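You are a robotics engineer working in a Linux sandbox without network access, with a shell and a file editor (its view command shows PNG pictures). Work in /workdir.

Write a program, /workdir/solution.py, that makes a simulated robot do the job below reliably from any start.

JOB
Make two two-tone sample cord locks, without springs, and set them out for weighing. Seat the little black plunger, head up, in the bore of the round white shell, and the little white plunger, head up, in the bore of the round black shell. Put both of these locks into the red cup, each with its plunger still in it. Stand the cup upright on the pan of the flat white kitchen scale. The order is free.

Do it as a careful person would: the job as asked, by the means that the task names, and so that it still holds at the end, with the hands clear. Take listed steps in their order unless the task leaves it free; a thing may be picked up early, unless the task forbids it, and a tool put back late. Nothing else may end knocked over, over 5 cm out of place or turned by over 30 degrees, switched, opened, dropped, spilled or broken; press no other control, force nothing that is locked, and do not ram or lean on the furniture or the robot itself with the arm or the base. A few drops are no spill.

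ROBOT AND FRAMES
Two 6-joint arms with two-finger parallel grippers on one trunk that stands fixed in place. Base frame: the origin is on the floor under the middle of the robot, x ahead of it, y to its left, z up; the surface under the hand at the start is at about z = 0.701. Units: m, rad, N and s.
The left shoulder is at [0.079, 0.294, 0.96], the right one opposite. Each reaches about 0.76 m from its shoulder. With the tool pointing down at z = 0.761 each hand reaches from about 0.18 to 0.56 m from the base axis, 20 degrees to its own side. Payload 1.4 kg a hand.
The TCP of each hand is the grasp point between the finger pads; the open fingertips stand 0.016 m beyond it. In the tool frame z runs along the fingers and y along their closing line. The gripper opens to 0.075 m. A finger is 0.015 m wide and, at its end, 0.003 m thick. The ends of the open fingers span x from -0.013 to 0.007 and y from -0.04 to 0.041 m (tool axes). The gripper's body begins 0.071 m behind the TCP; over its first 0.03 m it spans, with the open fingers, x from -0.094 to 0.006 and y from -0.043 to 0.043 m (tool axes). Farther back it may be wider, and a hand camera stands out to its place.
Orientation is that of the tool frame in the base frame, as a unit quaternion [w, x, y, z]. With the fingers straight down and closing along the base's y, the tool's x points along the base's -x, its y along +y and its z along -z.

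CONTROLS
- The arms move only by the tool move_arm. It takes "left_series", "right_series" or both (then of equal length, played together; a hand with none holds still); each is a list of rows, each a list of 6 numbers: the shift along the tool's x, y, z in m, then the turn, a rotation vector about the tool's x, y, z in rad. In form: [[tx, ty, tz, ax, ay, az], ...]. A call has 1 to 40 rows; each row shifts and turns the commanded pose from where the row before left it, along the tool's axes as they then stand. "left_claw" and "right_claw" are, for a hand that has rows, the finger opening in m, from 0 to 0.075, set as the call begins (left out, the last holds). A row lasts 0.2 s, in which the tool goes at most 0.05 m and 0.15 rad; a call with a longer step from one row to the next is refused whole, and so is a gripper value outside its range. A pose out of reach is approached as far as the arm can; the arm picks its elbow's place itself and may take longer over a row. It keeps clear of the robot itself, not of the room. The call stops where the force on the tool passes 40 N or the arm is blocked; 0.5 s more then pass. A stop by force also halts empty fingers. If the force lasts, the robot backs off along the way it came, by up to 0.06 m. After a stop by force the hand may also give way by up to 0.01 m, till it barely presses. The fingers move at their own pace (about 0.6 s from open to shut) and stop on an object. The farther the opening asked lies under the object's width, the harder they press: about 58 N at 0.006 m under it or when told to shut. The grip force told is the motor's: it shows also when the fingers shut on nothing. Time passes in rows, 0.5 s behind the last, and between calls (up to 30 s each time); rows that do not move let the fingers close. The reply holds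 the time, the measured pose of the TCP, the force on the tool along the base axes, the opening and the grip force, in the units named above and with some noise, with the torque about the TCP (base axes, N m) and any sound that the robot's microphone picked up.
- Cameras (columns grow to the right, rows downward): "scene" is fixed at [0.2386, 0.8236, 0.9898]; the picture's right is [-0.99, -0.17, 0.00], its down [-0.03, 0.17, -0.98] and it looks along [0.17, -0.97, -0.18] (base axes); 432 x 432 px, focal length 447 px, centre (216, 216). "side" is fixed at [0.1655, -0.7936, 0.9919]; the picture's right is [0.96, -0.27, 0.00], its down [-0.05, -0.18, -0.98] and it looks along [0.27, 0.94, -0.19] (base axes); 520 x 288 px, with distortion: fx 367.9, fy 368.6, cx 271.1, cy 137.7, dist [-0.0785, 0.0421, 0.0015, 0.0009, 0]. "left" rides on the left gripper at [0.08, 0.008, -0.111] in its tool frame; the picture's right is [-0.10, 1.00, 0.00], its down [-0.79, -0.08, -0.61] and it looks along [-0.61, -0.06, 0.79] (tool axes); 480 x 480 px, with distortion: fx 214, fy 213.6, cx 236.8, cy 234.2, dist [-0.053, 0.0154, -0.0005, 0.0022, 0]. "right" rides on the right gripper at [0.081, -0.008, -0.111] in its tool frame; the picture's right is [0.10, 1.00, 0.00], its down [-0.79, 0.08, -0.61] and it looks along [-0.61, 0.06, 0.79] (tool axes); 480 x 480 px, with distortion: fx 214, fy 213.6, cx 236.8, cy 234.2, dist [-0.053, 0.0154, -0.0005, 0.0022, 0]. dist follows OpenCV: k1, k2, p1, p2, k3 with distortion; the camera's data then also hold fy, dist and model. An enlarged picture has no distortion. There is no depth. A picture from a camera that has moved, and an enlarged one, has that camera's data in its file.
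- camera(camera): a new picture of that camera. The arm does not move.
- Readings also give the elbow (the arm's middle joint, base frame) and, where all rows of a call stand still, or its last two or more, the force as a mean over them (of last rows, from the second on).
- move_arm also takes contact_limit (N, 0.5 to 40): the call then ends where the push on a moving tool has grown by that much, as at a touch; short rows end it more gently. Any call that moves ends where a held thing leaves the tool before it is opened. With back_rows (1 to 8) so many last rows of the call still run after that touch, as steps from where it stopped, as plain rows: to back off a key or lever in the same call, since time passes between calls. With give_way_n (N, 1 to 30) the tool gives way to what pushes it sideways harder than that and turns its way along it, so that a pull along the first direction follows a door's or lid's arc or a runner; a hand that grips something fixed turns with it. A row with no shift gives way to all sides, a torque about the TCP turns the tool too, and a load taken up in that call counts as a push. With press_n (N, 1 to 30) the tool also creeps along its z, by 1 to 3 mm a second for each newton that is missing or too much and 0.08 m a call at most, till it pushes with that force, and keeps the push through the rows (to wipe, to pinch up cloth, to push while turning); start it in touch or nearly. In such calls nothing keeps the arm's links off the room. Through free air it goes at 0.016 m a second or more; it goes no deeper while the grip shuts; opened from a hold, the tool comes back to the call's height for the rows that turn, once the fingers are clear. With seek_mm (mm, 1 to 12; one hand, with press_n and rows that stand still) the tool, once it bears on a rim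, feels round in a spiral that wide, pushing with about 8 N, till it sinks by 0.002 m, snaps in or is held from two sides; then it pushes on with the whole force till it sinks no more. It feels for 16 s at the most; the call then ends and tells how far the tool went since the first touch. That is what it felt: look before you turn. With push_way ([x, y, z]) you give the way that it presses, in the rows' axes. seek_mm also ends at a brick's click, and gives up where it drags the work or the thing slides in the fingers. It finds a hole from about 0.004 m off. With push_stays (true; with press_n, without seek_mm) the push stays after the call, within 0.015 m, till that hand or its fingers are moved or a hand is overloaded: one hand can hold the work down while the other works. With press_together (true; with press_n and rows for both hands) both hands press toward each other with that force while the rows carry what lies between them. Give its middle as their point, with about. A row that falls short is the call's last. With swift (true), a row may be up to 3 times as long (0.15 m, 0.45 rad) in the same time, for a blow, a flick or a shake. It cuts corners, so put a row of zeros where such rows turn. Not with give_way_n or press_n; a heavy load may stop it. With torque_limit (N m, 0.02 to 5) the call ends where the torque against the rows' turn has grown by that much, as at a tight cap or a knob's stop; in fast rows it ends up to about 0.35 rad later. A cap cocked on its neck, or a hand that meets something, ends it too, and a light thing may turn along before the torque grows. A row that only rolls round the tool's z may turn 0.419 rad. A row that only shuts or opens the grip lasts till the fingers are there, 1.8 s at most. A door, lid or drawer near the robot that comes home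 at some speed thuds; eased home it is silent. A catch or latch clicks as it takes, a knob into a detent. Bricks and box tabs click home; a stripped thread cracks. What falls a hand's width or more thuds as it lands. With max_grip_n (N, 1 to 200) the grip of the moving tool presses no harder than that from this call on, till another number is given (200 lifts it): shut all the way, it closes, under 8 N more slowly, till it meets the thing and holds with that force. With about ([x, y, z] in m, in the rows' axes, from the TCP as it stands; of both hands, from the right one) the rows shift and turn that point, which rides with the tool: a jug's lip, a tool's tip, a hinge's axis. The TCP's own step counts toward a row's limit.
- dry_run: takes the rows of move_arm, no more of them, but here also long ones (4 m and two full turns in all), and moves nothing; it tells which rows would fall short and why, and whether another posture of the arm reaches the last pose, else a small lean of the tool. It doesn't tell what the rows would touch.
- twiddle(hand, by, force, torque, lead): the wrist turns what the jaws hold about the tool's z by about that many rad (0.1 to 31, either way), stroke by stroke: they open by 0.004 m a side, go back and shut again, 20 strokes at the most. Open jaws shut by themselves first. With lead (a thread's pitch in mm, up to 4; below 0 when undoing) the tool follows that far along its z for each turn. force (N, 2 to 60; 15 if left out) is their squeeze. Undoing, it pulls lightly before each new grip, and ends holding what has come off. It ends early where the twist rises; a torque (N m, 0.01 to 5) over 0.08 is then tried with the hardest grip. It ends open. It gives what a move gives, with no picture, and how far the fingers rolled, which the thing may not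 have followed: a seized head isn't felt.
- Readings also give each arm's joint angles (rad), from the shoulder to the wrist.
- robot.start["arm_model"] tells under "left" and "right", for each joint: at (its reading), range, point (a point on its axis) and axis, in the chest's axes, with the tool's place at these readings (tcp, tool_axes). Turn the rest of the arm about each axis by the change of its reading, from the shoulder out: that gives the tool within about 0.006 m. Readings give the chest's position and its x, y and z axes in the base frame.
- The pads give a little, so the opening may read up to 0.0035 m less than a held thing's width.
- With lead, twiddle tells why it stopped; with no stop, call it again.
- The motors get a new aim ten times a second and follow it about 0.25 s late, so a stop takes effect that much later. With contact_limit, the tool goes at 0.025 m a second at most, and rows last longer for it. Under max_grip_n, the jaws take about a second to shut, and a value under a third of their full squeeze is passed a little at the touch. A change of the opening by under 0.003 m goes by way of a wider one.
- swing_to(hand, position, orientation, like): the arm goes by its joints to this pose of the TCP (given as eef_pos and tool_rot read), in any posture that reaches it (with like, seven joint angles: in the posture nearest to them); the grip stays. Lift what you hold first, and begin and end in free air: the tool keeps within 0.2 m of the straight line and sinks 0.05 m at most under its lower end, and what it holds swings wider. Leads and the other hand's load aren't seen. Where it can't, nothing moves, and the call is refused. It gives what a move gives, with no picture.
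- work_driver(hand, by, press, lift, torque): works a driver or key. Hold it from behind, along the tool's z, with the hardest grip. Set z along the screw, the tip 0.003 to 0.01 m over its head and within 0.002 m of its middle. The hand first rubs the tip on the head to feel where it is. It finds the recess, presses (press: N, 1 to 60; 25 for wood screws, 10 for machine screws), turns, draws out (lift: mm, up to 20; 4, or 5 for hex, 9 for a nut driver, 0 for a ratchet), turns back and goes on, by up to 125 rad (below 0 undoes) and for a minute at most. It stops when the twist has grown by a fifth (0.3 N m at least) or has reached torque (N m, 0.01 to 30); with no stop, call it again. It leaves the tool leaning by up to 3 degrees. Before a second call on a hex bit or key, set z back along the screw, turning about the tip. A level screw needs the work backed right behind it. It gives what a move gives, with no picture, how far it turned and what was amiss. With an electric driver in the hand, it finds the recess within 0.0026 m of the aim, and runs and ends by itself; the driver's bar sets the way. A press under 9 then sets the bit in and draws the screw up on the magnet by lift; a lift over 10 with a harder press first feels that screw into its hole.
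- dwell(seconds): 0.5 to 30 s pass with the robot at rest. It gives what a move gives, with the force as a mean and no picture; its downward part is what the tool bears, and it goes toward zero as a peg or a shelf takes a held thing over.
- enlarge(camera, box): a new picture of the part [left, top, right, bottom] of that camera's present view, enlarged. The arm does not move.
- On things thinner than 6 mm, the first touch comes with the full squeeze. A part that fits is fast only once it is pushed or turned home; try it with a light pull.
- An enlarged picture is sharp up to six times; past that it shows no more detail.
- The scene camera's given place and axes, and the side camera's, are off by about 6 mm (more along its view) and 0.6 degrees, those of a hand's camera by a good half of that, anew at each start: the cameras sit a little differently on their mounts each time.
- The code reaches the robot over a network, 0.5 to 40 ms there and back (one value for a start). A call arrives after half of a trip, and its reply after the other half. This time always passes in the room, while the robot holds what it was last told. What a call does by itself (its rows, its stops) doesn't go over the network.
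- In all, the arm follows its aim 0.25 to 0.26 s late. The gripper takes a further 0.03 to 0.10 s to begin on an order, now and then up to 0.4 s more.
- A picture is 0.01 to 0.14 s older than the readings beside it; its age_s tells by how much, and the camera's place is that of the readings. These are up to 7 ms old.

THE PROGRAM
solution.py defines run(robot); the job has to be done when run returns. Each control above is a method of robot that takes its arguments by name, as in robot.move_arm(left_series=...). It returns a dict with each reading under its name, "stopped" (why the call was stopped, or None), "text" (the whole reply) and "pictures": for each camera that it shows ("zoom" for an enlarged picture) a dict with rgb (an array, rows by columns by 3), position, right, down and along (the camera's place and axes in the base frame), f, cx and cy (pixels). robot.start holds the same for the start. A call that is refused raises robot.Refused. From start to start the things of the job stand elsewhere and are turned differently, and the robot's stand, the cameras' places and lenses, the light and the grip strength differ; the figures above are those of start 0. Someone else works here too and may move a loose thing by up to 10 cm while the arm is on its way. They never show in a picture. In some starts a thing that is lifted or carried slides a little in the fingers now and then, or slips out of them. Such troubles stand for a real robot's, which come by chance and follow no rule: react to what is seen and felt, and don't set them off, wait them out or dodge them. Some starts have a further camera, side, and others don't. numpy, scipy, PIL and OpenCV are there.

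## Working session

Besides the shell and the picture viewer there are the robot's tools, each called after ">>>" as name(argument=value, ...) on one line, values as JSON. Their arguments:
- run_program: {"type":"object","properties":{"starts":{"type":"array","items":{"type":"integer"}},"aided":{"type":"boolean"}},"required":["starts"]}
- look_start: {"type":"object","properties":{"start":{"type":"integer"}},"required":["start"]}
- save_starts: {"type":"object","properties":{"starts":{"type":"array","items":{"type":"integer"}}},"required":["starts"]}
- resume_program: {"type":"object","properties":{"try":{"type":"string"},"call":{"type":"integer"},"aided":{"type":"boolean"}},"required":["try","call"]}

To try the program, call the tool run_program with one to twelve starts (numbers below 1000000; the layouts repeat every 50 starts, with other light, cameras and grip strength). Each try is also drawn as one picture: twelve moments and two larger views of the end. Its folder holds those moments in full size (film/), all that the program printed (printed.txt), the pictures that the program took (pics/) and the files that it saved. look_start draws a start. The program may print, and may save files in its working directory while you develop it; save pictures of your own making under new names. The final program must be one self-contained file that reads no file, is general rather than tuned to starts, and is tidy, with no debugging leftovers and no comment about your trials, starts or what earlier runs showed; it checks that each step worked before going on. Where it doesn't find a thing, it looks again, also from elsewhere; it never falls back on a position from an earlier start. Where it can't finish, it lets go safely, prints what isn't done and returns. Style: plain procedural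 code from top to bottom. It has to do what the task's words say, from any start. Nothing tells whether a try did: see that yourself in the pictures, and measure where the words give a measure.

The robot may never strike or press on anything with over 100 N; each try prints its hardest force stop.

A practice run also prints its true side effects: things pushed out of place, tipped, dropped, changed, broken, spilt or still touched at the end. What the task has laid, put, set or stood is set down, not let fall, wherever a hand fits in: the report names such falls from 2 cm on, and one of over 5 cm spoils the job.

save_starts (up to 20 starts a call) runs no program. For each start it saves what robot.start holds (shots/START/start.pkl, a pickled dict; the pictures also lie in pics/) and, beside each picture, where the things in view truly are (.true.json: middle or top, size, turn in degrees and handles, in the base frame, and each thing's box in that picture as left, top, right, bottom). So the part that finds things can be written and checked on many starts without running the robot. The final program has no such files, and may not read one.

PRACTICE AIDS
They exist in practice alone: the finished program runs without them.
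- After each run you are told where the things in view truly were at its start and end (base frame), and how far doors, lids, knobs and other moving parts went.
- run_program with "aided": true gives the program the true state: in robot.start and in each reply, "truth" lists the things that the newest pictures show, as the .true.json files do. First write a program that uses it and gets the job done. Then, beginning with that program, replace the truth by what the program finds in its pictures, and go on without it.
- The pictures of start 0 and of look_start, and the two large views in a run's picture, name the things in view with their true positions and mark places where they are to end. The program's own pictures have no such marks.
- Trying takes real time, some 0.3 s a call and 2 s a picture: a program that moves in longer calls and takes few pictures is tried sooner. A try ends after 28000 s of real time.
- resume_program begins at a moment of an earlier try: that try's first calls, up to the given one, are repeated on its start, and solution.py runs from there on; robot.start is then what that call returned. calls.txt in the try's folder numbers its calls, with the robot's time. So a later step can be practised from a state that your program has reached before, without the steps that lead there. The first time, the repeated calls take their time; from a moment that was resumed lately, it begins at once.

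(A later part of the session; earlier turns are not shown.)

>>> run_program(starts=[710,711,712,713,714,715,716,717,718,719,720,731])

```text
start 710: the program ran to its end; ended at 372 s after 356 calls; force stops 0; side effects: none; picture: runs/063_start710/film.png
truly, at the start (base frame, m): cord lock plunger middle [0.4, 0.125, 0.709], turned -18.0 degrees; shell bore top [0.374, 0.22, 0.702], turned -7.0 degrees; cord lock plunger middle [0.419, -0.004, 0.709], turned -129.0 degrees; shell bore top [0.326, 0.039, 0.702], turned 23.0 degrees; cord lock shell middle [0.326, 0.039, 0.709], turned 23.0 degrees; red cup for rejects middle [0.507, 0.196, 0.734], turned 168.0 degrees; cord lock shell middle [0.374, 0.22, 0.709], turned -7.0 degrees; kitchen scale pan top [0.708, 0.16, 0.719], turned -90.0 degrees; cord lock middle [0.508, 0.329, 0.718], turned 20.0 degrees; captive push button middle [0.509, 0.351, 0.724], slid to -0.0 (shut 0.0, open 0.003); cord lock middle [0.523, 0.309, 0.718], turned -3.0 degrees; cord lock middle [0.509, 0.351, 0.717], turned -157.0 degrees; cord lock middle [0.541, 0.309, 0.718], turned -14.0 degrees; cord lock middle [0.513, 0.376, 0.718], turned 151.0 degrees; captive push button middle [0.543, 0.316, 0.716], slid to -0.0 (shut 0.0, open 0.003); cord lock middle [0.539, 0.348, 0.718], turned 122.0 degrees
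truly, at the end (base frame, m): cord lock plunger middle [0.686, 0.174, 0.733], turned -8.0 degrees; shell bore top [0.686, 0.174, 0.724], turned -8.0 degrees; cord lock plunger middle [0.71, 0.168, 0.733], turned 77.0 degrees; shell bore top [0.71, 0.168, 0.724], turned -105.0 degrees; cord lock shell middle [0.71, 0.168, 0.731], turned -105.0 degrees; red cup for rejects middle [0.694, 0.17, 0.752], turned 169.0 degrees; cord lock shell middle [0.686, 0.174, 0.731], turned -8.0 degrees; kitchen scale pan top [0.708, 0.16, 0.719], turned -90.0 degrees; captive push button middle [0.509, 0.351, 0.724], slid to -0.0 (shut 0.0, open 0.003); cord lock middle [0.513, 0.376, 0.718], turned 151.0 degrees; cord lock middle [0.509, 0.351, 0.717], turned -157.0 degrees; cord lock middle [0.508, 0.329, 0.718], turned 20.0 degrees; cord lock middle [0.527, 0.398, 0.718], turned -66.0 degrees; cord lock middle [0.532, 0.374, 0.718], turned 180.0 degrees; captive push button middle [0.533, 0.403, 0.716], slid to -0.0 (shut 0.0, open 0.003); cord lock middle [0.523, 0.309, 0.718], turned -3.0 degrees
truly, parts that move: captive push button slides from 0 (shut) to 3 (open) mm: -0 at the start, -0 to -0 on the way, -0 at the end; kitchen scale tare button slides from 0 (shut) to 2 (open) mm: -0 at the start, -0 to -0 on the way, -0 at the end

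start 711: the program ran to its end; ended at 346 s after 267 calls; force stops 0; side effects: none; picture: runs/063_start711/film.png
truly, at the start (base frame, m): cord lock plunger middle [0.396, -0.046, 0.709], turned -180.0 degrees; shell bore top [0.23, 0.154, 0.702], turned -173.0 degrees; cord lock plunger middle [0.353, 0.014, 0.709], turned 17.0 degrees; shell bore top [0.25, 0.228, 0.702], turned 165.0 degrees; cord lock shell middle [0.25, 0.228, 0.709], turned 165.0 degrees; red cup for rejects middle [0.473, 0.197, 0.734], turned 91.0 degrees; cord lock shell middle [0.23, 0.154, 0.709], turned -173.0 degrees; kitchen scale pan top [0.658, 0.16, 0.719], turned -90.0 degrees; cord lock middle [0.458, 0.329, 0.718], turned 20.0 degrees; cord lock middle [0.459, 0.35, 0.717], turned -157.0 degrees; cord lock middle [0.463, 0.376, 0.718], turned 151.0 degrees; cord lock middle [0.473, 0.309, 0.718], turned -3.0 degrees; cord lock middle [0.482, 0.374, 0.718], turned 180.0 degrees; cord lock middle [0.477, 0.398, 0.718], turned -66.0 degrees; cord lock middle [0.489, 0.348, 0.718], turned 122.0 degrees; cord lock middle [0.491, 0.309, 0.718], turned -14.0 degrees
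truly, at the end (base frame, m): cord lock plunger middle [0.639, 0.166, 0.733], turned 68.0 degrees; shell bore top [0.639, 0.166, 0.724], turned -114.0 degrees; cord lock plunger middle [0.663, 0.162, 0.733], turned 70.0 degrees; shell bore top [0.663, 0.162, 0.724], turned -109.0 degrees; cord lock shell middle [0.663, 0.162, 0.731], turned -109.0 degrees; red cup for rejects middle [0.645, 0.163, 0.752], turned 83.0 degrees; cord lock shell middle [0.639, 0.166, 0.731], turned -114.0 degrees; kitchen scale pan top [0.658, 0.16, 0.719], turned -90.0 degrees; cord lock middle [0.463, 0.376, 0.718], turned 151.0 degrees; cord lock middle [0.459, 0.35, 0.717], turned -157.0 degrees; cord lock middle [0.458, 0.329, 0.718], turned 20.0 degrees; cord lock middle [0.477, 0.398, 0.718], turned -66.0 degrees; cord lock middle [0.482, 0.374, 0.718], turned 180.0 degrees; cord lock middle [0.473, 0.309, 0.718], turned -3.0 degrees; cord lock middle [0.489, 0.348, 0.718], turned 122.0 degrees; cord lock middle [0.5, 0.383, 0.717], turned 16.0 degrees
truly, parts that move: captive push button slides from 0 (shut) to 3 (open) mm: -0 at the start, -0 to -0 on the way, -0 at the end; kitchen scale tare button slides from 0 (shut) to 2 (open) mm: -0 at the start, -0 to -0 on the way, -0 at the end

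start 712: the program ran to its end; ended at 272 s after 231 calls; force stops 0; side effects: none; picture: runs/063_start712/film.png
truly, at the start (base frame, m): cord lock plunger middle [0.36, -0.022, 0.709], turned 104.0 degrees; shell bore top [0.356, 0.17, 0.702], turned -40.0 degrees; cord lock plunger middle [0.261, -0.037, 0.709], turned 9.0 degrees; shell bore top [0.395, 0.102, 0.702], turned 139.0 degrees; cord lock shell middle [0.395, 0.102, 0.709], turned 139.0 degrees; red cup for rejects middle [0.51, 0.09, 0.734], turned -90.0 degrees; cord lock shell middle [0.356, 0.17, 0.709], turned -40.0 degrees; kitchen scale pan top [0.708, 0.06, 0.719], turned -90.0 degrees; captive push button middle [0.509, 0.25, 0.724], slid to -0.0 (shut 0.0, open 0.003); cord lock middle [0.508, 0.229, 0.718], turned 20.0 degrees; cord lock middle [0.509, 0.25, 0.717], turned -157.0 degrees; cord lock middle [0.523, 0.209, 0.718], turned -3.0 degrees; cord lock middle [0.513, 0.276, 0.718], turned 151.0 degrees; cord lock middle [0.541, 0.209, 0.718], turned -14.0 degrees; cord lock middle [0.532, 0.274, 0.718], turned 180.0 degrees; cord lock middle [0.539, 0.248, 0.718], turned 122.0 degrees
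truly, at the end (base frame, m): cord lock plunger middle [0.689, 0.074, 0.733], turned 120.0 degrees; shell bore top [0.689, 0.074, 0.724], turned -58.0 degrees; cord lock plunger middle [0.708, 0.056, 0.733], turned -52.0 degrees; shell bore top [0.708, 0.056, 0.724], turned 127.0 degrees; cord lock shell middle [0.708, 0.056, 0.731], turned 127.0 degrees; red cup for rejects middle [0.694, 0.067, 0.752], turned -135.0 degrees; cord lock shell middle [0.689, 0.074, 0.731], turned -58.0 degrees; kitchen scale pan top [0.708, 0.06, 0.719], turned -90.0 degrees; cord lock middle [0.513, 0.276, 0.718], turned 151.0 degrees; cord lock middle [0.527, 0.298, 0.718], turned -66.0 degrees; captive push button middle [0.509, 0.25, 0.724], slid to -0.0 (shut 0.0, open 0.003); cord lock middle [0.509, 0.25, 0.717], turned -157.0 degrees; cord lock middle [0.532, 0.274, 0.718], turned 180.0 degrees; cord lock middle [0.508, 0.229, 0.718], turned 20.0 degrees; captive push button middle [0.55, 0.283, 0.724], slid to -0.0 (shut 0.0, open 0.003); cord lock middle [0.561, 0.306, 0.718], turned -26.0 degrees
truly, parts that move: captive push button slides from 0 (shut) to 3 (open) mm: -0 at the start, -0 to -0 on the way, -0 at the end; kitchen scale tare button slides from 0 (shut) to 2 (open) mm: -0 at the start, -0 to -0 on the way, -0 at the end

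start 713: the program ran to its end; ended at 265 s after 227 calls; force stops 0; side effects: none; picture: runs/063_start713/film.png
truly, at the start (base frame, m): cord lock plunger middle [0.3, 0.005, 0.709], turned -19.0 degrees; shell bore top [0.221, 0.215, 0.702], turned 79.0 degrees; cord lock plunger middle [0.264, 0.092, 0.709], turned 23.0 degrees; shell bore top [0.334, 0.161, 0.702], turned -160.0 degrees; cord lock shell middle [0.334, 0.161, 0.709], turned -160.0 degrees; red cup for rejects middle [0.46, 0.19, 0.734], turned -90.0 degrees; cord lock shell middle [0.221, 0.215, 0.709], turned 79.0 degrees; kitchen scale pan top [0.658, 0.16, 0.719], turned -90.0 degrees; captive push button middle [0.459, 0.35, 0.724], slid to -0.0 (shut 0.0, open 0.003); cord lock middle [0.458, 0.329, 0.718], turned 20.0 degrees; cord lock middle [0.463, 0.376, 0.718], turned 151.0 degrees; cord lock middle [0.459, 0.35, 0.717], turned -157.0 degrees; cord lock middle [0.477, 0.398, 0.718], turned -66.0 degrees; cord lock middle [0.482, 0.374, 0.718], turned 180.0 degrees; captive push button middle [0.472, 0.317, 0.716], slid to -0.0 (shut 0.0, open 0.003); captive push button middle [0.48, 0.381, 0.716], slid to -0.0 (shut 0.0, open 0.003)
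truly, at the end (base frame, m): cord lock plunger middle [0.637, 0.164, 0.733], turned -38.0 degrees; shell bore top [0.637, 0.164, 0.724], turned 140.0 degrees; cord lock plunger middle [0.662, 0.161, 0.733], turned 44.0 degrees; shell bore top [0.662, 0.161, 0.724], turned -139.0 degrees; cord lock shell middle [0.662, 0.161, 0.731], turned -139.0 degrees; red cup for rejects middle [0.643, 0.163, 0.752], turned -96.0 degrees; cord lock shell middle [0.637, 0.164, 0.731], turned 140.0 degrees; kitchen scale pan top [0.658, 0.16, 0.719], turned -90.0 degrees; captive push button middle [0.459, 0.35, 0.724], slid to -0.0 (shut 0.0, open 0.003); cord lock middle [0.463, 0.376, 0.718], turned 151.0 degrees; cord lock middle [0.459, 0.35, 0.717], turned -157.0 degrees; cord lock middle [0.458, 0.329, 0.718], turned 20.0 degrees; cord lock middle [0.477, 0.398, 0.718], turned -66.0 degrees; captive push button middle [0.48, 0.381, 0.716], slid to -0.0 (shut 0.0, open 0.003); cord lock middle [0.482, 0.374, 0.718], turned 180.0 degrees; captive push button middle [0.5, 0.383, 0.724], slid to -0.0 (shut 0.0, open 0.003)
truly, parts that move: captive push button slides from 0 (shut) to 3 (open) mm: -0 at the start, -0 to -0 on the way, -0 at the end; kitchen scale tare button slides from 0 (shut) to 2 (open) mm: -0 at the start, -0 to -0 on the way, -0 at the end

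start 714: the program ran to its end; ended at 804 s after 593 calls; force stops 0; side effects: none; picture: runs/063_start714/film.png
truly, at the start (base frame, m): cord lock plunger middle [0.392, -0.095, 0.709], turned 44.0 degrees; shell bore top [0.328, 0.167, 0.702], turned -57.0 degrees; cord lock plunger middle [0.341, -0.051, 0.709], turned -107.0 degrees; shell bore top [0.255, 0.074, 0.702], turned -133.0 degrees; cord lock shell middle [0.255, 0.074, 0.709], turned -133.0 degrees; red cup for rejects middle [0.46, 0.14, 0.734], turned -90.0 degrees; cord lock shell middle [0.328, 0.167, 0.709], turned -57.0 degrees; kitchen scale pan top [0.658, 0.11, 0.719], turned -90.0 degrees; captive push button middle [0.459, 0.301, 0.724], slid to -0.0 (shut 0.0, open 0.003); cord lock middle [0.458, 0.279, 0.718], turned 20.0 degrees; cord lock middle [0.459, 0.301, 0.717], turned -157.0 degrees; cord lock middle [0.473, 0.259, 0.718], turned -3.0 degrees; cord lock middle [0.463, 0.326, 0.718], turned 151.0 degrees; cord lock middle [0.491, 0.259, 0.718], turned -14.0 degrees; cord lock middle [0.489, 0.298, 0.718], turned 122.0 degrees; cord lock middle [0.482, 0.324, 0.718], turned 180.0 degrees
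truly, at the end (base frame, m): cord lock plunger middle [0.653, 0.118, 0.733], turned -57.0 degrees; shell bore top [0.653, 0.118, 0.724], turned -52.0 degrees; cord lock plunger middle [0.349, -0.043, 0.706], turned -87.0 degrees; shell bore top [0.255, 0.074, 0.702], turned -133.0 degrees; cord lock shell middle [0.255, 0.074, 0.709], turned -133.0 degrees; red cup for rejects middle [0.64, 0.119, 0.752], turned -79.0 degrees; cord lock shell middle [0.653, 0.118, 0.731], turned -52.0 degrees; kitchen scale pan top [0.658, 0.11, 0.719], turned -90.0 degrees; captive push button middle [0.459, 0.301, 0.724], slid to -0.0 (shut 0.0, open 0.003); cord lock middle [0.463, 0.326, 0.718], turned 151.0 degrees; cord lock middle [0.477, 0.348, 0.718], turned -66.0 degrees; cord lock middle [0.459, 0.301, 0.717], turned -157.0 degrees; cord lock middle [0.458, 0.279, 0.718], turned 20.0 degrees; cord lock middle [0.482, 0.324, 0.718], turned 180.0 degrees; captive push button middle [0.5, 0.333, 0.724], slid to -0.0 (shut 0.0, open 0.003); cord lock middle [0.489, 0.298, 0.718], turned 122.0 degrees
truly, parts that move: captive push button slides from 0 (shut) to 3 (open) mm: -0 at the start, -0 to -0 on the way, -0 at the end; kitchen scale tare button slides from 0 (shut) to 2 (open) mm: -0 at the start, -0 to -0 on the way, -0 at the end
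Not done: the white plunger is not seated in the black shell.
Not done: the lock with the black shell is not seen in the cup.

start 715: the program ran to its end; ended at 302 s after 249 calls; force stops 0; side effects: none; picture: runs/063_start715/film.png
truly, at the start (base frame, m): cord lock plunger middle [0.424, -0.153, 0.709], turned 146.0 degrees; shell bore top [0.311, 0.036, 0.702], turned -74.0 degrees; cord lock plunger middle [0.347, -0.022, 0.709], turned 87.0 degrees; shell bore top [0.397, 0.071, 0.702], turned -145.0 degrees; cord lock shell middle [0.397, 0.071, 0.709], turned -145.0 degrees; red cup for rejects middle [0.51, 0.09, 0.734], turned -90.0 degrees; cord lock shell middle [0.311, 0.036, 0.709], turned -74.0 degrees; kitchen scale pan top [0.708, 0.06, 0.719], turned -90.0 degrees; cord lock middle [0.508, 0.229, 0.718], turned 20.0 degrees; cord lock middle [0.523, 0.209, 0.718], turned -3.0 degrees; cord lock middle [0.509, 0.25, 0.717], turned -157.0 degrees; cord lock middle [0.541, 0.209, 0.718], turned -14.0 degrees; cord lock middle [0.513, 0.276, 0.718], turned 151.0 degrees; cord lock middle [0.539, 0.248, 0.718], turned 122.0 degrees; cord lock middle [0.532, 0.274, 0.718], turned 180.0 degrees; cord lock middle [0.558, 0.231, 0.718], turned -173.0 degrees
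truly, at the end (base frame, m): cord lock plunger middle [0.676, 0.086, 0.733], turned 115.0 degrees; shell bore top [0.676, 0.086, 0.724], turned -66.0 degrees; cord lock plunger middle [0.701, 0.068, 0.733], turned 46.0 degrees; shell bore top [0.701, 0.068, 0.724], turned -127.0 degrees; cord lock shell middle [0.701, 0.068, 0.731], turned -127.0 degrees; red cup for rejects middle [0.684, 0.079, 0.752], turned -128.0 degrees; cord lock shell middle [0.676, 0.086, 0.731], turned -66.0 degrees; kitchen scale pan top [0.708, 0.06, 0.719], turned -90.0 degrees; cord lock middle [0.513, 0.276, 0.718], turned 151.0 degrees; cord lock middle [0.527, 0.298, 0.718], turned -66.0 degrees; cord lock middle [0.509, 0.25, 0.717], turned -157.0 degrees; cord lock middle [0.532, 0.274, 0.718], turned 180.0 degrees; cord lock middle [0.508, 0.229, 0.718], turned 20.0 degrees; cord lock middle [0.561, 0.306, 0.718], turned -26.0 degrees; cord lock middle [0.55, 0.283, 0.717], turned 16.0 degrees; cord lock middle [0.539, 0.248, 0.718], turned 122.0 degrees
truly, parts that move: kitchen scale tare button slides from 0 (shut) to 2 (open) mm: -0 at the start, -0 to -0 on the way, -0 at the end; captive push button slides from 0 (shut) to 3 (open) mm: -0 at the start, -0 to -0 on the way, -0 at the end

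start 716: the program ran to its end; ended at 319 s after 260 calls; force stops 0; side effects: none; picture: runs/063_start716/film.png
truly, at the start (base frame, m): cord lock plunger middle [0.352, -0.087, 0.709], turned 111.0 degrees; shell bore top [0.282, 0.296, 0.702], turned 45.0 degrees; cord lock plunger middle [0.339, 0.126, 0.709], turned 121.0 degrees; shell bore top [0.336, 0.253, 0.702], turned 66.0 degrees; cord lock shell middle [0.336, 0.253, 0.709], turned 66.0 degrees; red cup for rejects middle [0.46, 0.19, 0.734], turned -90.0 degrees; cord lock shell middle [0.282, 0.296, 0.709], turned 45.0 degrees; kitchen scale pan top [0.658, 0.16, 0.719], turned -90.0 degrees; captive push button middle [0.459, 0.35, 0.724], slid to -0.0 (shut 0.0, open 0.003); cord lock middle [0.458, 0.329, 0.718], turned 20.0 degrees; cord lock middle [0.459, 0.35, 0.717], turned -157.0 degrees; cord lock middle [0.463, 0.376, 0.718], turned 151.0 degrees; cord lock middle [0.473, 0.309, 0.718], turned -3.0 degrees; cord lock middle [0.477, 0.398, 0.718], turned -66.0 degrees; cord lock middle [0.482, 0.374, 0.718], turned 180.0 degrees; cord lock middle [0.489, 0.348, 0.718], turned 122.0 degrees
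truly, at the end (base frame, m): cord lock plunger middle [0.646, 0.166, 0.733], turned -83.0 degrees; shell bore top [0.646, 0.166, 0.724], turned 92.0 degrees; cord lock plunger middle [0.67, 0.159, 0.733], turned 96.0 degrees; shell bore top [0.67, 0.159, 0.724], turned 97.0 degrees; cord lock shell middle [0.67, 0.159, 0.731], turned 97.0 degrees; red cup for rejects middle [0.652, 0.166, 0.752], turned -96.0 degrees; cord lock shell middle [0.646, 0.166, 0.731], turned 92.0 degrees; kitchen scale pan top [0.658, 0.16, 0.719], turned -90.0 degrees; captive push button middle [0.459, 0.35, 0.724], slid to -0.0 (shut 0.0, open 0.003); cord lock middle [0.463, 0.376, 0.718], turned 151.0 degrees; cord lock middle [0.459, 0.35, 0.717], turned -157.0 degrees; cord lock middle [0.458, 0.329, 0.718], turned 20.0 degrees; cord lock middle [0.477, 0.398, 0.718], turned -66.0 degrees; cord lock middle [0.482, 0.374, 0.718], turned 180.0 degrees; captive push button middle [0.5, 0.383, 0.724], slid to -0.0 (shut 0.0, open 0.003); captive push button middle [0.493, 0.353, 0.722], slid to -0.0 (shut 0.0, open 0.003)
truly, parts that move: captive push button slides from 0 (shut) to 3 (open) mm: -0 at the start, -0 to -0 on the way, -0 at the end; kitchen scale tare button slides from 0 (shut) to 2 (open) mm: -0 at the start, -0 to -0 on the way, -0 at the end

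start 717: the program ran to its end; ended at 268 s after 236 calls; force stops 0; side effects: none; picture: runs/063_start717/film.png
truly, at the start (base frame, m): cord lock plunger middle [0.288, -0.057, 0.709], turned -177.0 degrees; shell bore top [0.236, 0.139, 0.702], turned -72.0 degrees; cord lock plunger middle [0.224, -0.101, 0.709], turned -81.0 degrees; shell bore top [0.354, 0.049, 0.702], turned -52.0 degrees; cord lock shell middle [0.354, 0.049, 0.709], turned -52.0 degrees; red cup for rejects middle [0.46, 0.14, 0.734], turned -90.0 degrees; cord lock shell middle [0.236, 0.139, 0.709], turned -72.0 degrees; kitchen scale pan top [0.658, 0.11, 0.719], turned -90.0 degrees; cord lock middle [0.458, 0.279, 0.718], turned 20.0 degrees; cord lock middle [0.473, 0.259, 0.718], turned -3.0 degrees; captive push button middle [0.459, 0.3, 0.724], slid to -0.0 (shut 0.0, open 0.003); cord lock middle [0.459, 0.3, 0.717], turned -157.0 degrees; cord lock middle [0.491, 0.259, 0.718], turned -14.0 degrees; cord lock middle [0.463, 0.326, 0.718], turned 151.0 degrees; captive push button middle [0.46, 0.333, 0.717], slid to -0.0 (shut 0.0, open 0.003); cord lock middle [0.489, 0.298, 0.718], turned 122.0 degrees
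truly, at the end (base frame, m): cord lock plunger middle [0.625, 0.118, 0.733], turned -171.0 degrees; shell bore top [0.625, 0.118, 0.724], turned 11.0 degrees; cord lock plunger middle [0.652, 0.122, 0.733], turned -6.0 degrees; shell bore top [0.652, 0.122, 0.724], turned -5.0 degrees; cord lock shell middle [0.652, 0.122, 0.731], turned -5.0 degrees; red cup for rejects middle [0.635, 0.12, 0.752], turned -73.0 degrees; cord lock shell middle [0.625, 0.118, 0.731], turned 11.0 degrees; kitchen scale pan top [0.658, 0.11, 0.719], turned -90.0 degrees; captive push button middle [0.46, 0.333, 0.717], slid to -0.0 (shut 0.0, open 0.003); captive push button middle [0.459, 0.3, 0.724], slid to -0.0 (shut 0.0, open 0.003); cord lock middle [0.463, 0.326, 0.718], turned 151.0 degrees; cord lock middle [0.477, 0.348, 0.718], turned -66.0 degrees; cord lock middle [0.459, 0.3, 0.717], turned -157.0 degrees; cord lock middle [0.458, 0.279, 0.718], turned 20.0 degrees; cord lock middle [0.482, 0.324, 0.718], turned 180.0 degrees; captive push button middle [0.5, 0.333, 0.724], slid to -0.0 (shut 0.0, open 0.003)
truly, parts that move: captive push button slides from 0 (shut) to 3 (open) mm: -0 at the start, -0 to -0 on the way, -0 at the end; kitchen scale tare button slides from 0 (shut) to 2 (open) mm: -0 at the start, -0 to -0 on the way, -0 at the end

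start 718: the program ran to its end; ended at 359 s after 303 calls; force stops 0; side effects: none; picture: runs/063_start718/film.png
truly, at the start (base frame, m): cord lock plunger middle [0.248, 0.003, 0.709], turned 90.0 degrees; shell bore top [0.346, 0.115, 0.702], turned -3.0 degrees; cord lock plunger middle [0.352, -0.114, 0.709], turned -66.0 degrees; shell bore top [0.361, -0.057, 0.702], turned -22.0 degrees; cord lock shell middle [0.361, -0.057, 0.709], turned -22.0 degrees; red cup for rejects middle [0.436, 0.099, 0.734], turned 178.0 degrees; cord lock shell middle [0.346, 0.115, 0.709], turned -3.0 degrees; kitchen scale pan top [0.658, 0.06, 0.719], turned -90.0 degrees; cord lock middle [0.458, 0.229, 0.718], turned 20.0 degrees; captive push button middle [0.459, 0.25, 0.724], slid to -0.0 (shut 0.0, open 0.003); cord lock middle [0.473, 0.209, 0.718], turned -3.0 degrees; cord lock middle [0.459, 0.25, 0.717], turned -157.0 degrees; plastic box middle [0.541, -0.2, 0.74], turned -57.0 degrees; cord lock middle [0.491, 0.209, 0.718], turned -14.0 degrees; cord lock middle [0.463, 0.276, 0.718], turned 151.0 degrees; captive push button middle [0.46, 0.283, 0.717], slid to -0.0 (shut 0.0, open 0.003)
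truly, at the end (base frame, m): cord lock plunger middle [0.624, 0.071, 0.733], turned -170.0 degrees; shell bore top [0.624, 0.071, 0.724], turned 10.0 degrees; cord lock plunger middle [0.651, 0.071, 0.733], turned 21.0 degrees; shell bore top [0.651, 0.071, 0.724], turned 33.0 degrees; cord lock shell middle [0.651, 0.071, 0.731], turned 33.0 degrees; red cup for rejects middle [0.634, 0.071, 0.752], turned -169.0 degrees; cord lock shell middle [0.624, 0.071, 0.731], turned 10.0 degrees; kitchen scale pan top [0.658, 0.06, 0.719], turned -90.0 degrees; captive push button middle [0.46, 0.283, 0.717], slid to -0.0 (shut 0.0, open 0.003); cord lock middle [0.477, 0.298, 0.718], turned -66.0 degrees; cord lock middle [0.463, 0.276, 0.718], turned 151.0 degrees; captive push button middle [0.483, 0.303, 0.716], slid to -0.0 (shut 0.0, open 0.003); captive push button middle [0.459, 0.25, 0.724], slid to -0.0 (shut 0.0, open 0.003); cord lock middle [0.459, 0.25, 0.717], turned -157.0 degrees; cord lock middle [0.482, 0.274, 0.718], turned 180.0 degrees; captive push button middle [0.5, 0.283, 0.724], slid to -0.0 (shut 0.0, open 0.003)
truly, parts that move: captive push button slides from 0 (shut) to 3 (open) mm: -0 at the start, -0 to -0 on the way, -0 at the end; kitchen scale tare button slides from 0 (shut) to 2 (open) mm: -0 at the start, -0 to -0 on the way, -0 at the end

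start 719: the program ran to its end; ended at 358 s after 274 calls; force stops 0; side effects: none; picture: runs/063_start719/film.png
truly, at the start (base frame, m): cord lock plunger middle [0.337, -0.12, 0.709], turned -81.0 degrees; shell bore top [0.268, 0.169, 0.702], turned -119.0 degrees; cord lock plunger middle [0.307, 0.01, 0.709], turned 49.0 degrees; shell bore top [0.41, 0.182, 0.702], turned -5.0 degrees; cord lock shell middle [0.41, 0.182, 0.709], turned -5.0 degrees; red cup for rejects middle [0.51, 0.14, 0.734], turned -90.0 degrees; cord lock shell middle [0.268, 0.169, 0.709], turned -119.0 degrees; kitchen scale pan top [0.708, 0.11, 0.719], turned -90.0 degrees; captive push button middle [0.509, 0.3, 0.724], slid to -0.0 (shut 0.0, open 0.003); cord lock middle [0.508, 0.279, 0.718], turned 20.0 degrees; cord lock middle [0.509, 0.3, 0.717], turned -157.0 degrees; cord lock middle [0.523, 0.259, 0.718], turned -3.0 degrees; cord lock middle [0.513, 0.326, 0.718], turned 151.0 degrees; captive push button middle [0.51, 0.333, 0.717], slid to -0.0 (shut 0.0, open 0.003); cord lock middle [0.532, 0.324, 0.718], turned 180.0 degrees; cord lock middle [0.539, 0.298, 0.718], turned 122.0 degrees
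truly, at the end (base frame, m): cord lock plunger middle [0.68, 0.122, 0.733], turned -111.0 degrees; shell bore top [0.68, 0.122, 0.724], turned -111.0 degrees; cord lock plunger middle [0.702, 0.107, 0.733], turned -20.0 degrees; shell bore top [0.702, 0.107, 0.724], turned -20.0 degrees; cord lock shell middle [0.702, 0.107, 0.731], turned -20.0 degrees; red cup for rejects middle [0.685, 0.115, 0.752], turned -115.0 degrees; cord lock shell middle [0.68, 0.122, 0.731], turned -111.0 degrees; kitchen scale pan top [0.708, 0.11, 0.719], turned -90.0 degrees; captive push button middle [0.51, 0.333, 0.717], slid to -0.0 (shut 0.0, open 0.003); captive push button middle [0.509, 0.3, 0.724], slid to -0.0 (shut 0.0, open 0.003); cord lock middle [0.513, 0.326, 0.718], turned 151.0 degrees; cord lock middle [0.527, 0.348, 0.718], turned -66.0 degrees; cord lock middle [0.509, 0.3, 0.717], turned -157.0 degrees; cord lock middle [0.508, 0.279, 0.718], turned 20.0 degrees; captive push button middle [0.533, 0.353, 0.716], slid to -0.0 (shut 0.0, open 0.003); cord lock middle [0.532, 0.324, 0.718], turned 180.0 degrees
truly, parts that move: captive push button slides from 0 (shut) to 3 (open) mm: -0 at the start, -0 to -0 on the way, -0 at the end; kitchen scale tare button slides from 0 (shut) to 2 (open) mm: -0 at the start, -0 to -0 on the way, -0 at the end

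start 720: the program ran to its end; ended at 371 s after 303 calls; force stops 0; side effects: none; picture: runs/063_start720/film.png
truly, at the start (base frame, m): cord lock plunger middle [0.39, -0.149, 0.709], turned -69.0 degrees; shell bore top [0.374, 0.106, 0.702], turned 153.0 degrees; cord lock plunger middle [0.255, -0.042, 0.709], turned 94.0 degrees; shell bore top [0.228, 0.151, 0.702], turned 52.0 degrees; cord lock shell middle [0.228, 0.151, 0.709], turned 52.0 degrees; red cup for rejects middle [0.46, 0.09, 0.734], turned -90.0 degrees; cord lock shell middle [0.374, 0.106, 0.709], turned 153.0 degrees; kitchen scale pan top [0.658, 0.06, 0.719], turned -90.0 degrees; captive push button middle [0.459, 0.25, 0.724], slid to -0.0 (shut 0.0, open 0.003); cord lock middle [0.458, 0.229, 0.718], turned 20.0 degrees; cord lock middle [0.459, 0.25, 0.717], turned -157.0 degrees; cord lock middle [0.463, 0.276, 0.718], turned 151.0 degrees; cord lock middle [0.473, 0.209, 0.718], turned -3.0 degrees; cord lock middle [0.482, 0.274, 0.718], turned 180.0 degrees; cord lock middle [0.489, 0.248, 0.718], turned 122.0 degrees; cord lock middle [0.477, 0.298, 0.718], turned -66.0 degrees
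truly, at the end (base frame, m): cord lock plunger middle [0.632, 0.068, 0.733], turned -3.0 degrees; shell bore top [0.632, 0.068, 0.724], turned 173.0 degrees; cord lock plunger middle [0.657, 0.073, 0.733], turned 135.0 degrees; shell bore top [0.657, 0.073, 0.724], turned 136.0 degrees; cord lock shell middle [0.657, 0.073, 0.731], turned 136.0 degrees; red cup for rejects middle [0.638, 0.069, 0.752], turned -72.0 degrees; cord lock shell middle [0.632, 0.068, 0.731], turned 173.0 degrees; kitchen scale pan top [0.658, 0.06, 0.719], turned -90.0 degrees; cord lock middle [0.477, 0.298, 0.718], turned -66.0 degrees; cord lock middle [0.463, 0.276, 0.718], turned 151.0 degrees; captive push button middle [0.459, 0.25, 0.724], slid to -0.0 (shut 0.0, open 0.003); cord lock middle [0.459, 0.25, 0.717], turned -157.0 degrees; cord lock middle [0.482, 0.274, 0.718], turned 180.0 degrees; captive push button middle [0.5, 0.283, 0.724], slid to -0.0 (shut 0.0, open 0.003); cord lock middle [0.458, 0.229, 0.718], turned 20.0 degrees; cord lock middle [0.511, 0.306, 0.718], turned -26.0 degrees
truly, parts that move: captive push button slides from 0 (shut) to 3 (open) mm: -0 at the start, -0 to -0 on the way, -0 at the end; kitchen scale tare button slides from 0 (shut) to 2 (open) mm: -0 at the start, -0 to -0 on the way, -0 at the end

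start 731: the program ran to its end; ended at 795 s after 547 calls; force stops 0; side effects: none; picture: runs/063_start731/film.png
truly, at the start (base frame, m): cord lock plunger middle [0.424, -0.047, 0.709], turned 123.0 degrees; shell bore top [0.626, 0.027, 0.702], turned 13.0 degrees; cord lock plunger middle [0.478, -0.024, 0.709], turned 24.0 degrees; shell bore top [0.633, 0.138, 0.702], turned 175.0 degrees; cord lock shell middle [0.633, 0.138, 0.709], turned 175.0 degrees; red cup for rejects middle [0.59, -0.11, 0.734], turned 180.0 degrees; cord lock shell middle [0.626, 0.027, 0.709], turned 13.0 degrees; kitchen scale pan top [0.56, -0.308, 0.719], turned 180.0 degrees; plastic box middle [0.3, -0.191, 0.74], turned -147.0 degrees; kitchen scale tare button middle [0.505, -0.204, 0.72], slid to -0.0 (shut 0.0, open 0.002); bowl of soapy water middle [0.088, -0.275, 0.725], turned 180.0 degrees; kitchen scale middle [0.56, -0.29, 0.71], turned 180.0 degrees
truly, at the end (base frame, m): cord lock plunger middle [0.58, -0.315, 0.733], turned 148.0 degrees; shell bore top [0.58, -0.315, 0.724], turned -32.0 degrees; cord lock plunger middle [0.572, -0.334, 0.731], turned -88.0 degrees; shell bore top [0.566, -0.326, 0.736], turned 82.0 degrees; cord lock shell middle [0.569, -0.331, 0.733], turned 82.0 degrees; red cup for rejects middle [0.582, -0.319, 0.752], turned -175.0 degrees; cord lock shell middle [0.58, -0.315, 0.731], turned -32.0 degrees; kitchen scale pan top [0.56, -0.308, 0.719], turned 180.0 degrees; cord lock middle [0.261, -0.517, 0.713], turned 55.0 degrees; captive push button middle [0.235, -0.507, 0.712], slid to -0.0 (shut 0.0, open 0.003); captive push button middle [0.262, -0.525, 0.712], slid to -0.0 (shut 0.0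, open 0.003); cord lock middle [0.233, -0.514, 0.713], turned -145.0 degrees; cord lock middle [0.196, -0.518, 0.713], turned 128.0 degrees; plastic box middle [0.3, -0.191, 0.74], turned -147.0 degrees; captive push button middle [0.195, -0.526, 0.712], slid to -0.0 (shut 0.0, open 0.003); captive push button middle [0.228, -0.552, 0.712], slid to -0.0 (shut 0.0, open 0.003)
truly, parts that move: kitchen scale tare button slides from 0 (shut) to 2 (open) mm: -0 at the start, -0 to -0 on the way, -0 at the end; captive push button slides from 0 (shut) to 3 (open) mm: -0 at the start, -0 to -0 on the way, -0 at the end
```

```bash
cd /workdir; cp solution.py dev/clean_063.py; ls runs/063_start714 ; ls runs/063_start714/pics | wc -l; ls runs/063_start714/pics | head -8; awk '{printf "%s:%s%s ", $1,$2,substr($4,1,1)}' runs/063_start714/calls.txt | cut -c1-3200
```

```text
calls.txt
film
film.png
pics
printed.txt
solution.py
514
000_left.json
000_left.png
000_right.json
000_right.png
000_scene.json
000_scene.png
000_side.json
000_side.png
1:1.8m 2:2.9m 3:2.9e 4:4.2e 5:4.4e 6:4.5e 7:4.6e 8:5.0e 9:7.0m 10:7.0e 11:8.4e 12:9.0e 13:9.6e 14:10.2e 15:10.7e 16:11.3e 17:11.9e 18:12.5e 19:13.1e 20:16.4m 21:18.7m 22:18.7e 23:19.8e 24:20.2e 25:20.3e 26:20.4e 27:20.7e 28:22.8m 29:22.8e 30:24.0e 31:24.3e 32:24.8e 33:25.4e 34:26.0e 35:26.5e 36:38.9m 37:45.3m 38:46.8m 39:46.8e 40:48.4m 41:48.4e 42:49.7m 43:49.8e 44:53.9m 45:53.9e 46:54.1e 47:55.0e 48:56.5m 49:56.5e 50:59.2m 51:59.2e 52:59.6e 53:62.0m 54:62.0e 55:67.5m 56:67.5e 57:68.9m 58:68.9e 59:70.0m 60:70.0e 61:71.9m 62:71.9e 63:73.0m 64:73.0e 65:75.6m 66:76.9m 67:78.6m 68:83.2m 69:83.2e 70:83.5e 71:85.9m 72:85.9e 73:91.5m 74:91.5e 75:93.0m 76:93.0e 77:94.0m 78:94.0e 79:96.6m 80:96.6e 81:97.6m 82:97.6e 83:98.6m 84:98.6e 85:101.2m 86:102.8m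 87:104.5m 88:106.2m 89:107.9m 90:112.2m 91:112.3e 92:112.5e 93:115.0m 94:115.0e 95:120.5m 96:120.5e 97:122.0m 98:122.0e 99:123.0m 100:123.0e 101:125.3m 102:125.3e 103:126.3m 104:126.3e 105:128.9m 106:130.3m 107:132.1m 108:133.8m 109:135.5m 110:139.6m 111:139.6e 112:139.9e 113:142.3m 114:142.3e 115:147.5m 116:147.5e 117:148.9m 118:148.9e 119:150.1m 120:150.1e 121:152.1m 122:152.1e 123:153.1m 124:153.2e 125:155.8m 126:157.1m 127:158.8m 128:162.8m 129:162.8e 130:163.1e 131:165.5m 132:165.5e 133:170.5m 134:170.5e 135:171.9m 136:171.9e 137:173.1m 138:173.1e 139:175.3m 140:175.3e 141:176.5m 142:176.5e 143:179.1m 144:180.4m 145:182.1m 146:183.8m 147:185.5m 148:190.0m 149:190.0e 150:190.5e 151:192.9m 152:192.9e 153:197.8m 154:197.8e 155:199.3m 156:199.3e 157:200.3m 158:200.3e 159:202.5m 160:202.5e 161:203.6m 162:203.6e 163:206.2m 164:207.7m 165:209.4m 166:213.8m 167:213.8e 168:214.1e 169:216.4m 170:216.4e 171:221.5m 172:221.6e 173:223.0m 174:223.1e 175:224.1m 176:224.1e 177:226.8m 178:226.8e 179:228.4m 180:228.4e 181:231.0m 182:232.4m 183:234.2m 184:235.9m 185:237.6m 186:241.8m 187:241.8e 188:242.2e 189:244.6m 190:244.6e 191:249.7m 192:249.7e 193:251.2m 194:251.2e 195:252.3m 196:252.3e 197:254.3m 198:254.3e 199:255.3m 200:255.3e 201:256.4m 202:256.4e 203:259.0m 204:260.3m 205:262.0m 206:263.7m 207:265.4m 208:269.9m 209:269.9e 210:270.2e 211:272.5m 212:272.5e 213:277.1m 214:277.1e 215:278.6m 216:278.6e 217:279.6m 218:279.6e 219:281.8m 220:281.9e 221:282.9m 222:282.9e 223:285.5m 224:286.4m 225:288.4m 226:289.5m 227:293.6m 228:293.6e 229:298.4m 230:298.4e 231:299.8m 232:299.8e 233:300.8m 234:300.8e 235:303.1m 236:303.1e 237:305.8m 238:306.7m 239:308.6m 240:309.8m 241:326.4m 242:331.4m 243:332.8m 244:332.8e 245:334.3m 246:334.3e 247:335.7m 248:335.7e 249:338.3m 250:338.3e 251:338.4e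 252:340.7m 253:340.7e 254:342.0m 255:342.0e 256:342.9m 257:342.9e 258:344.3m 259:344.4e 260:346.8m 261:347.8m 262:349.5m 263:349.5e 264:351.9m 265:352.8m 266:353.9m 267:355.1m 268:356.2m 269:357.1m 270:358.6m 271:359.8m 272:367.4m 273:371.7m 274:371.7e 275:371.9e 276:374.2m 277:374.2e 278:378.4m 279:378.4e 280:378.8e 281:381.2m 282:381.2e 283:386.9m 284:386.9e 285:388.3m 286:388.3e 287:389.3m 288:389.3e 289:391.7m 290:391.7e 291:394.3m 292:395.2m 293:396.9m 294:396.9e 295:402.7m 296:402.7e 297:403.7m 298:403.7e 299:403.8e 300:405.1m 301:405.1e 302:406.7m 303:406.7e 304:408.1m 305:408.1e 306:409.5m 307:409.5e 308:411.3m 309:411.3e 310:41
```

View /workdir/runs/063_start714/film.png

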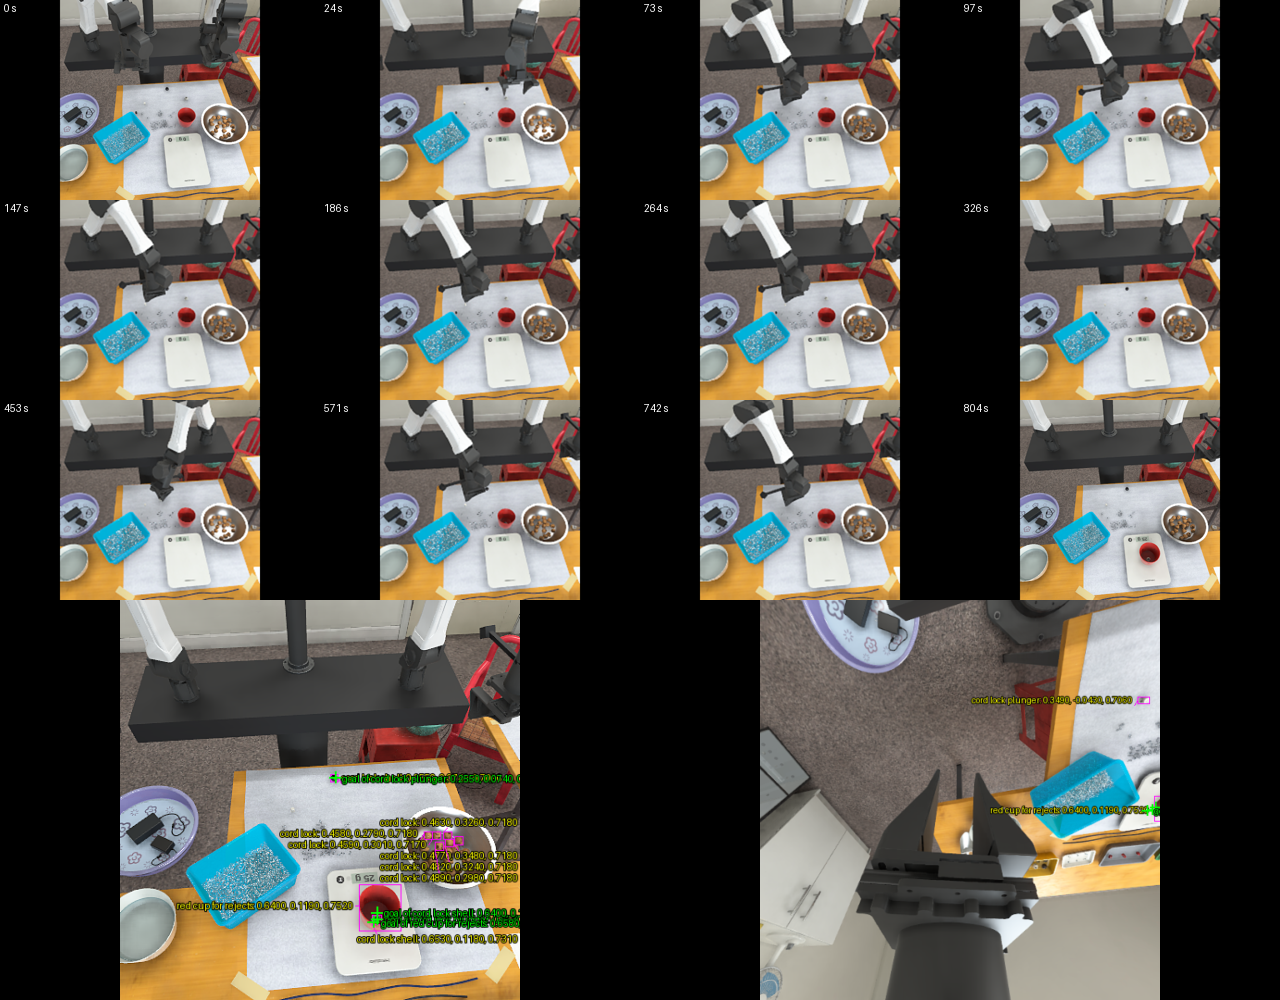

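```bash
cd /workdir; cmp solution.py dev/clean_063.py && echo same; cat runs/063_start714/calls.txt | sed -n 40,130p; cat runs/063_start714/printed.txt
```

```text
same
40 48.4 s move_arm
41 48.4 s enlarge
42 49.7 s move_arm
43 49.8 s enlarge
44 53.9 s move_arm
45 53.9 s enlarge
46 54.1 s enlarge
47 55.0 s enlarge
48 56.5 s move_arm
49 56.5 s enlarge
50 59.2 s move_arm
51 59.2 s enlarge
52 59.6 s enlarge
53 62.0 s move_arm
54 62.0 s enlarge
55 67.5 s move_arm
56 67.5 s enlarge
57 68.9 s move_arm
58 68.9 s enlarge
59 70.0 s move_arm
60 70.0 s enlarge
61 71.9 s move_arm
62 71.9 s enlarge
63 73.0 s move_arm
64 73.0 s enlarge
65 75.6 s move_arm
66 76.9 s move_arm
67 78.6 s move_arm
68 83.2 s move_arm
69 83.2 s enlarge
70 83.5 s enlarge
71 85.9 s move_arm
72 85.9 s enlarge
73 91.5 s move_arm
74 91.5 s enlarge
75 93.0 s move_arm
76 93.0 s enlarge
77 94.0 s move_arm
78 94.0 s enlarge
79 96.6 s move_arm
80 96.6 s enlarge
81 97.6 s move_arm
82 97.6 s enlarge
83 98.6 s move_arm
84 98.6 s enlarge
85 101.2 s move_arm
86 102.8 s move_arm
87 104.5 s move_arm
88 106.2 s move_arm
89 107.9 s move_arm
90 112.2 s move_arm
91 112.3 s enlarge
92 112.5 s enlarge
93 115.0 s move_arm
94 115.0 s enlarge
95 120.5 s move_arm
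96 120.5 s enlarge
97 122.0 s move_arm
98 122.0 s enlarge
99 123.0 s move_arm
100 123.0 s enlarge
101 125.3 s move_arm
102 125.3 s enlarge
103 126.3 s move_arm
104 126.3 s enlarge
105 128.9 s move_arm
106 130.3 s move_arm
107 132.1 s move_arm
108 133.8 s move_arm
109 135.5 s move_arm
110 139.6 s move_arm
111 139.6 s enlarge
112 139.9 s enlarge
113 142.3 s move_arm
114 142.3 s enlarge
115 147.5 s move_arm
116 147.5 s enlarge
117 148.9 s move_arm
118 148.9 s enlarge
119 150.1 s move_arm
120 150.1 s enlarge
121 152.1 s move_arm
122 152.1 s enlarge
123 153.1 s move_arm
124 153.2 s enlarge
125 155.8 s move_arm
126 157.1 s move_arm
127 158.8 s move_arm
128 162.8 s move_arm
129 162.8 s enlarge
130 163.1 s enlarge
Not done: the white plunger is not seated in the black shell.
Not done: the lock with the black shell is not seen in the cup.
```

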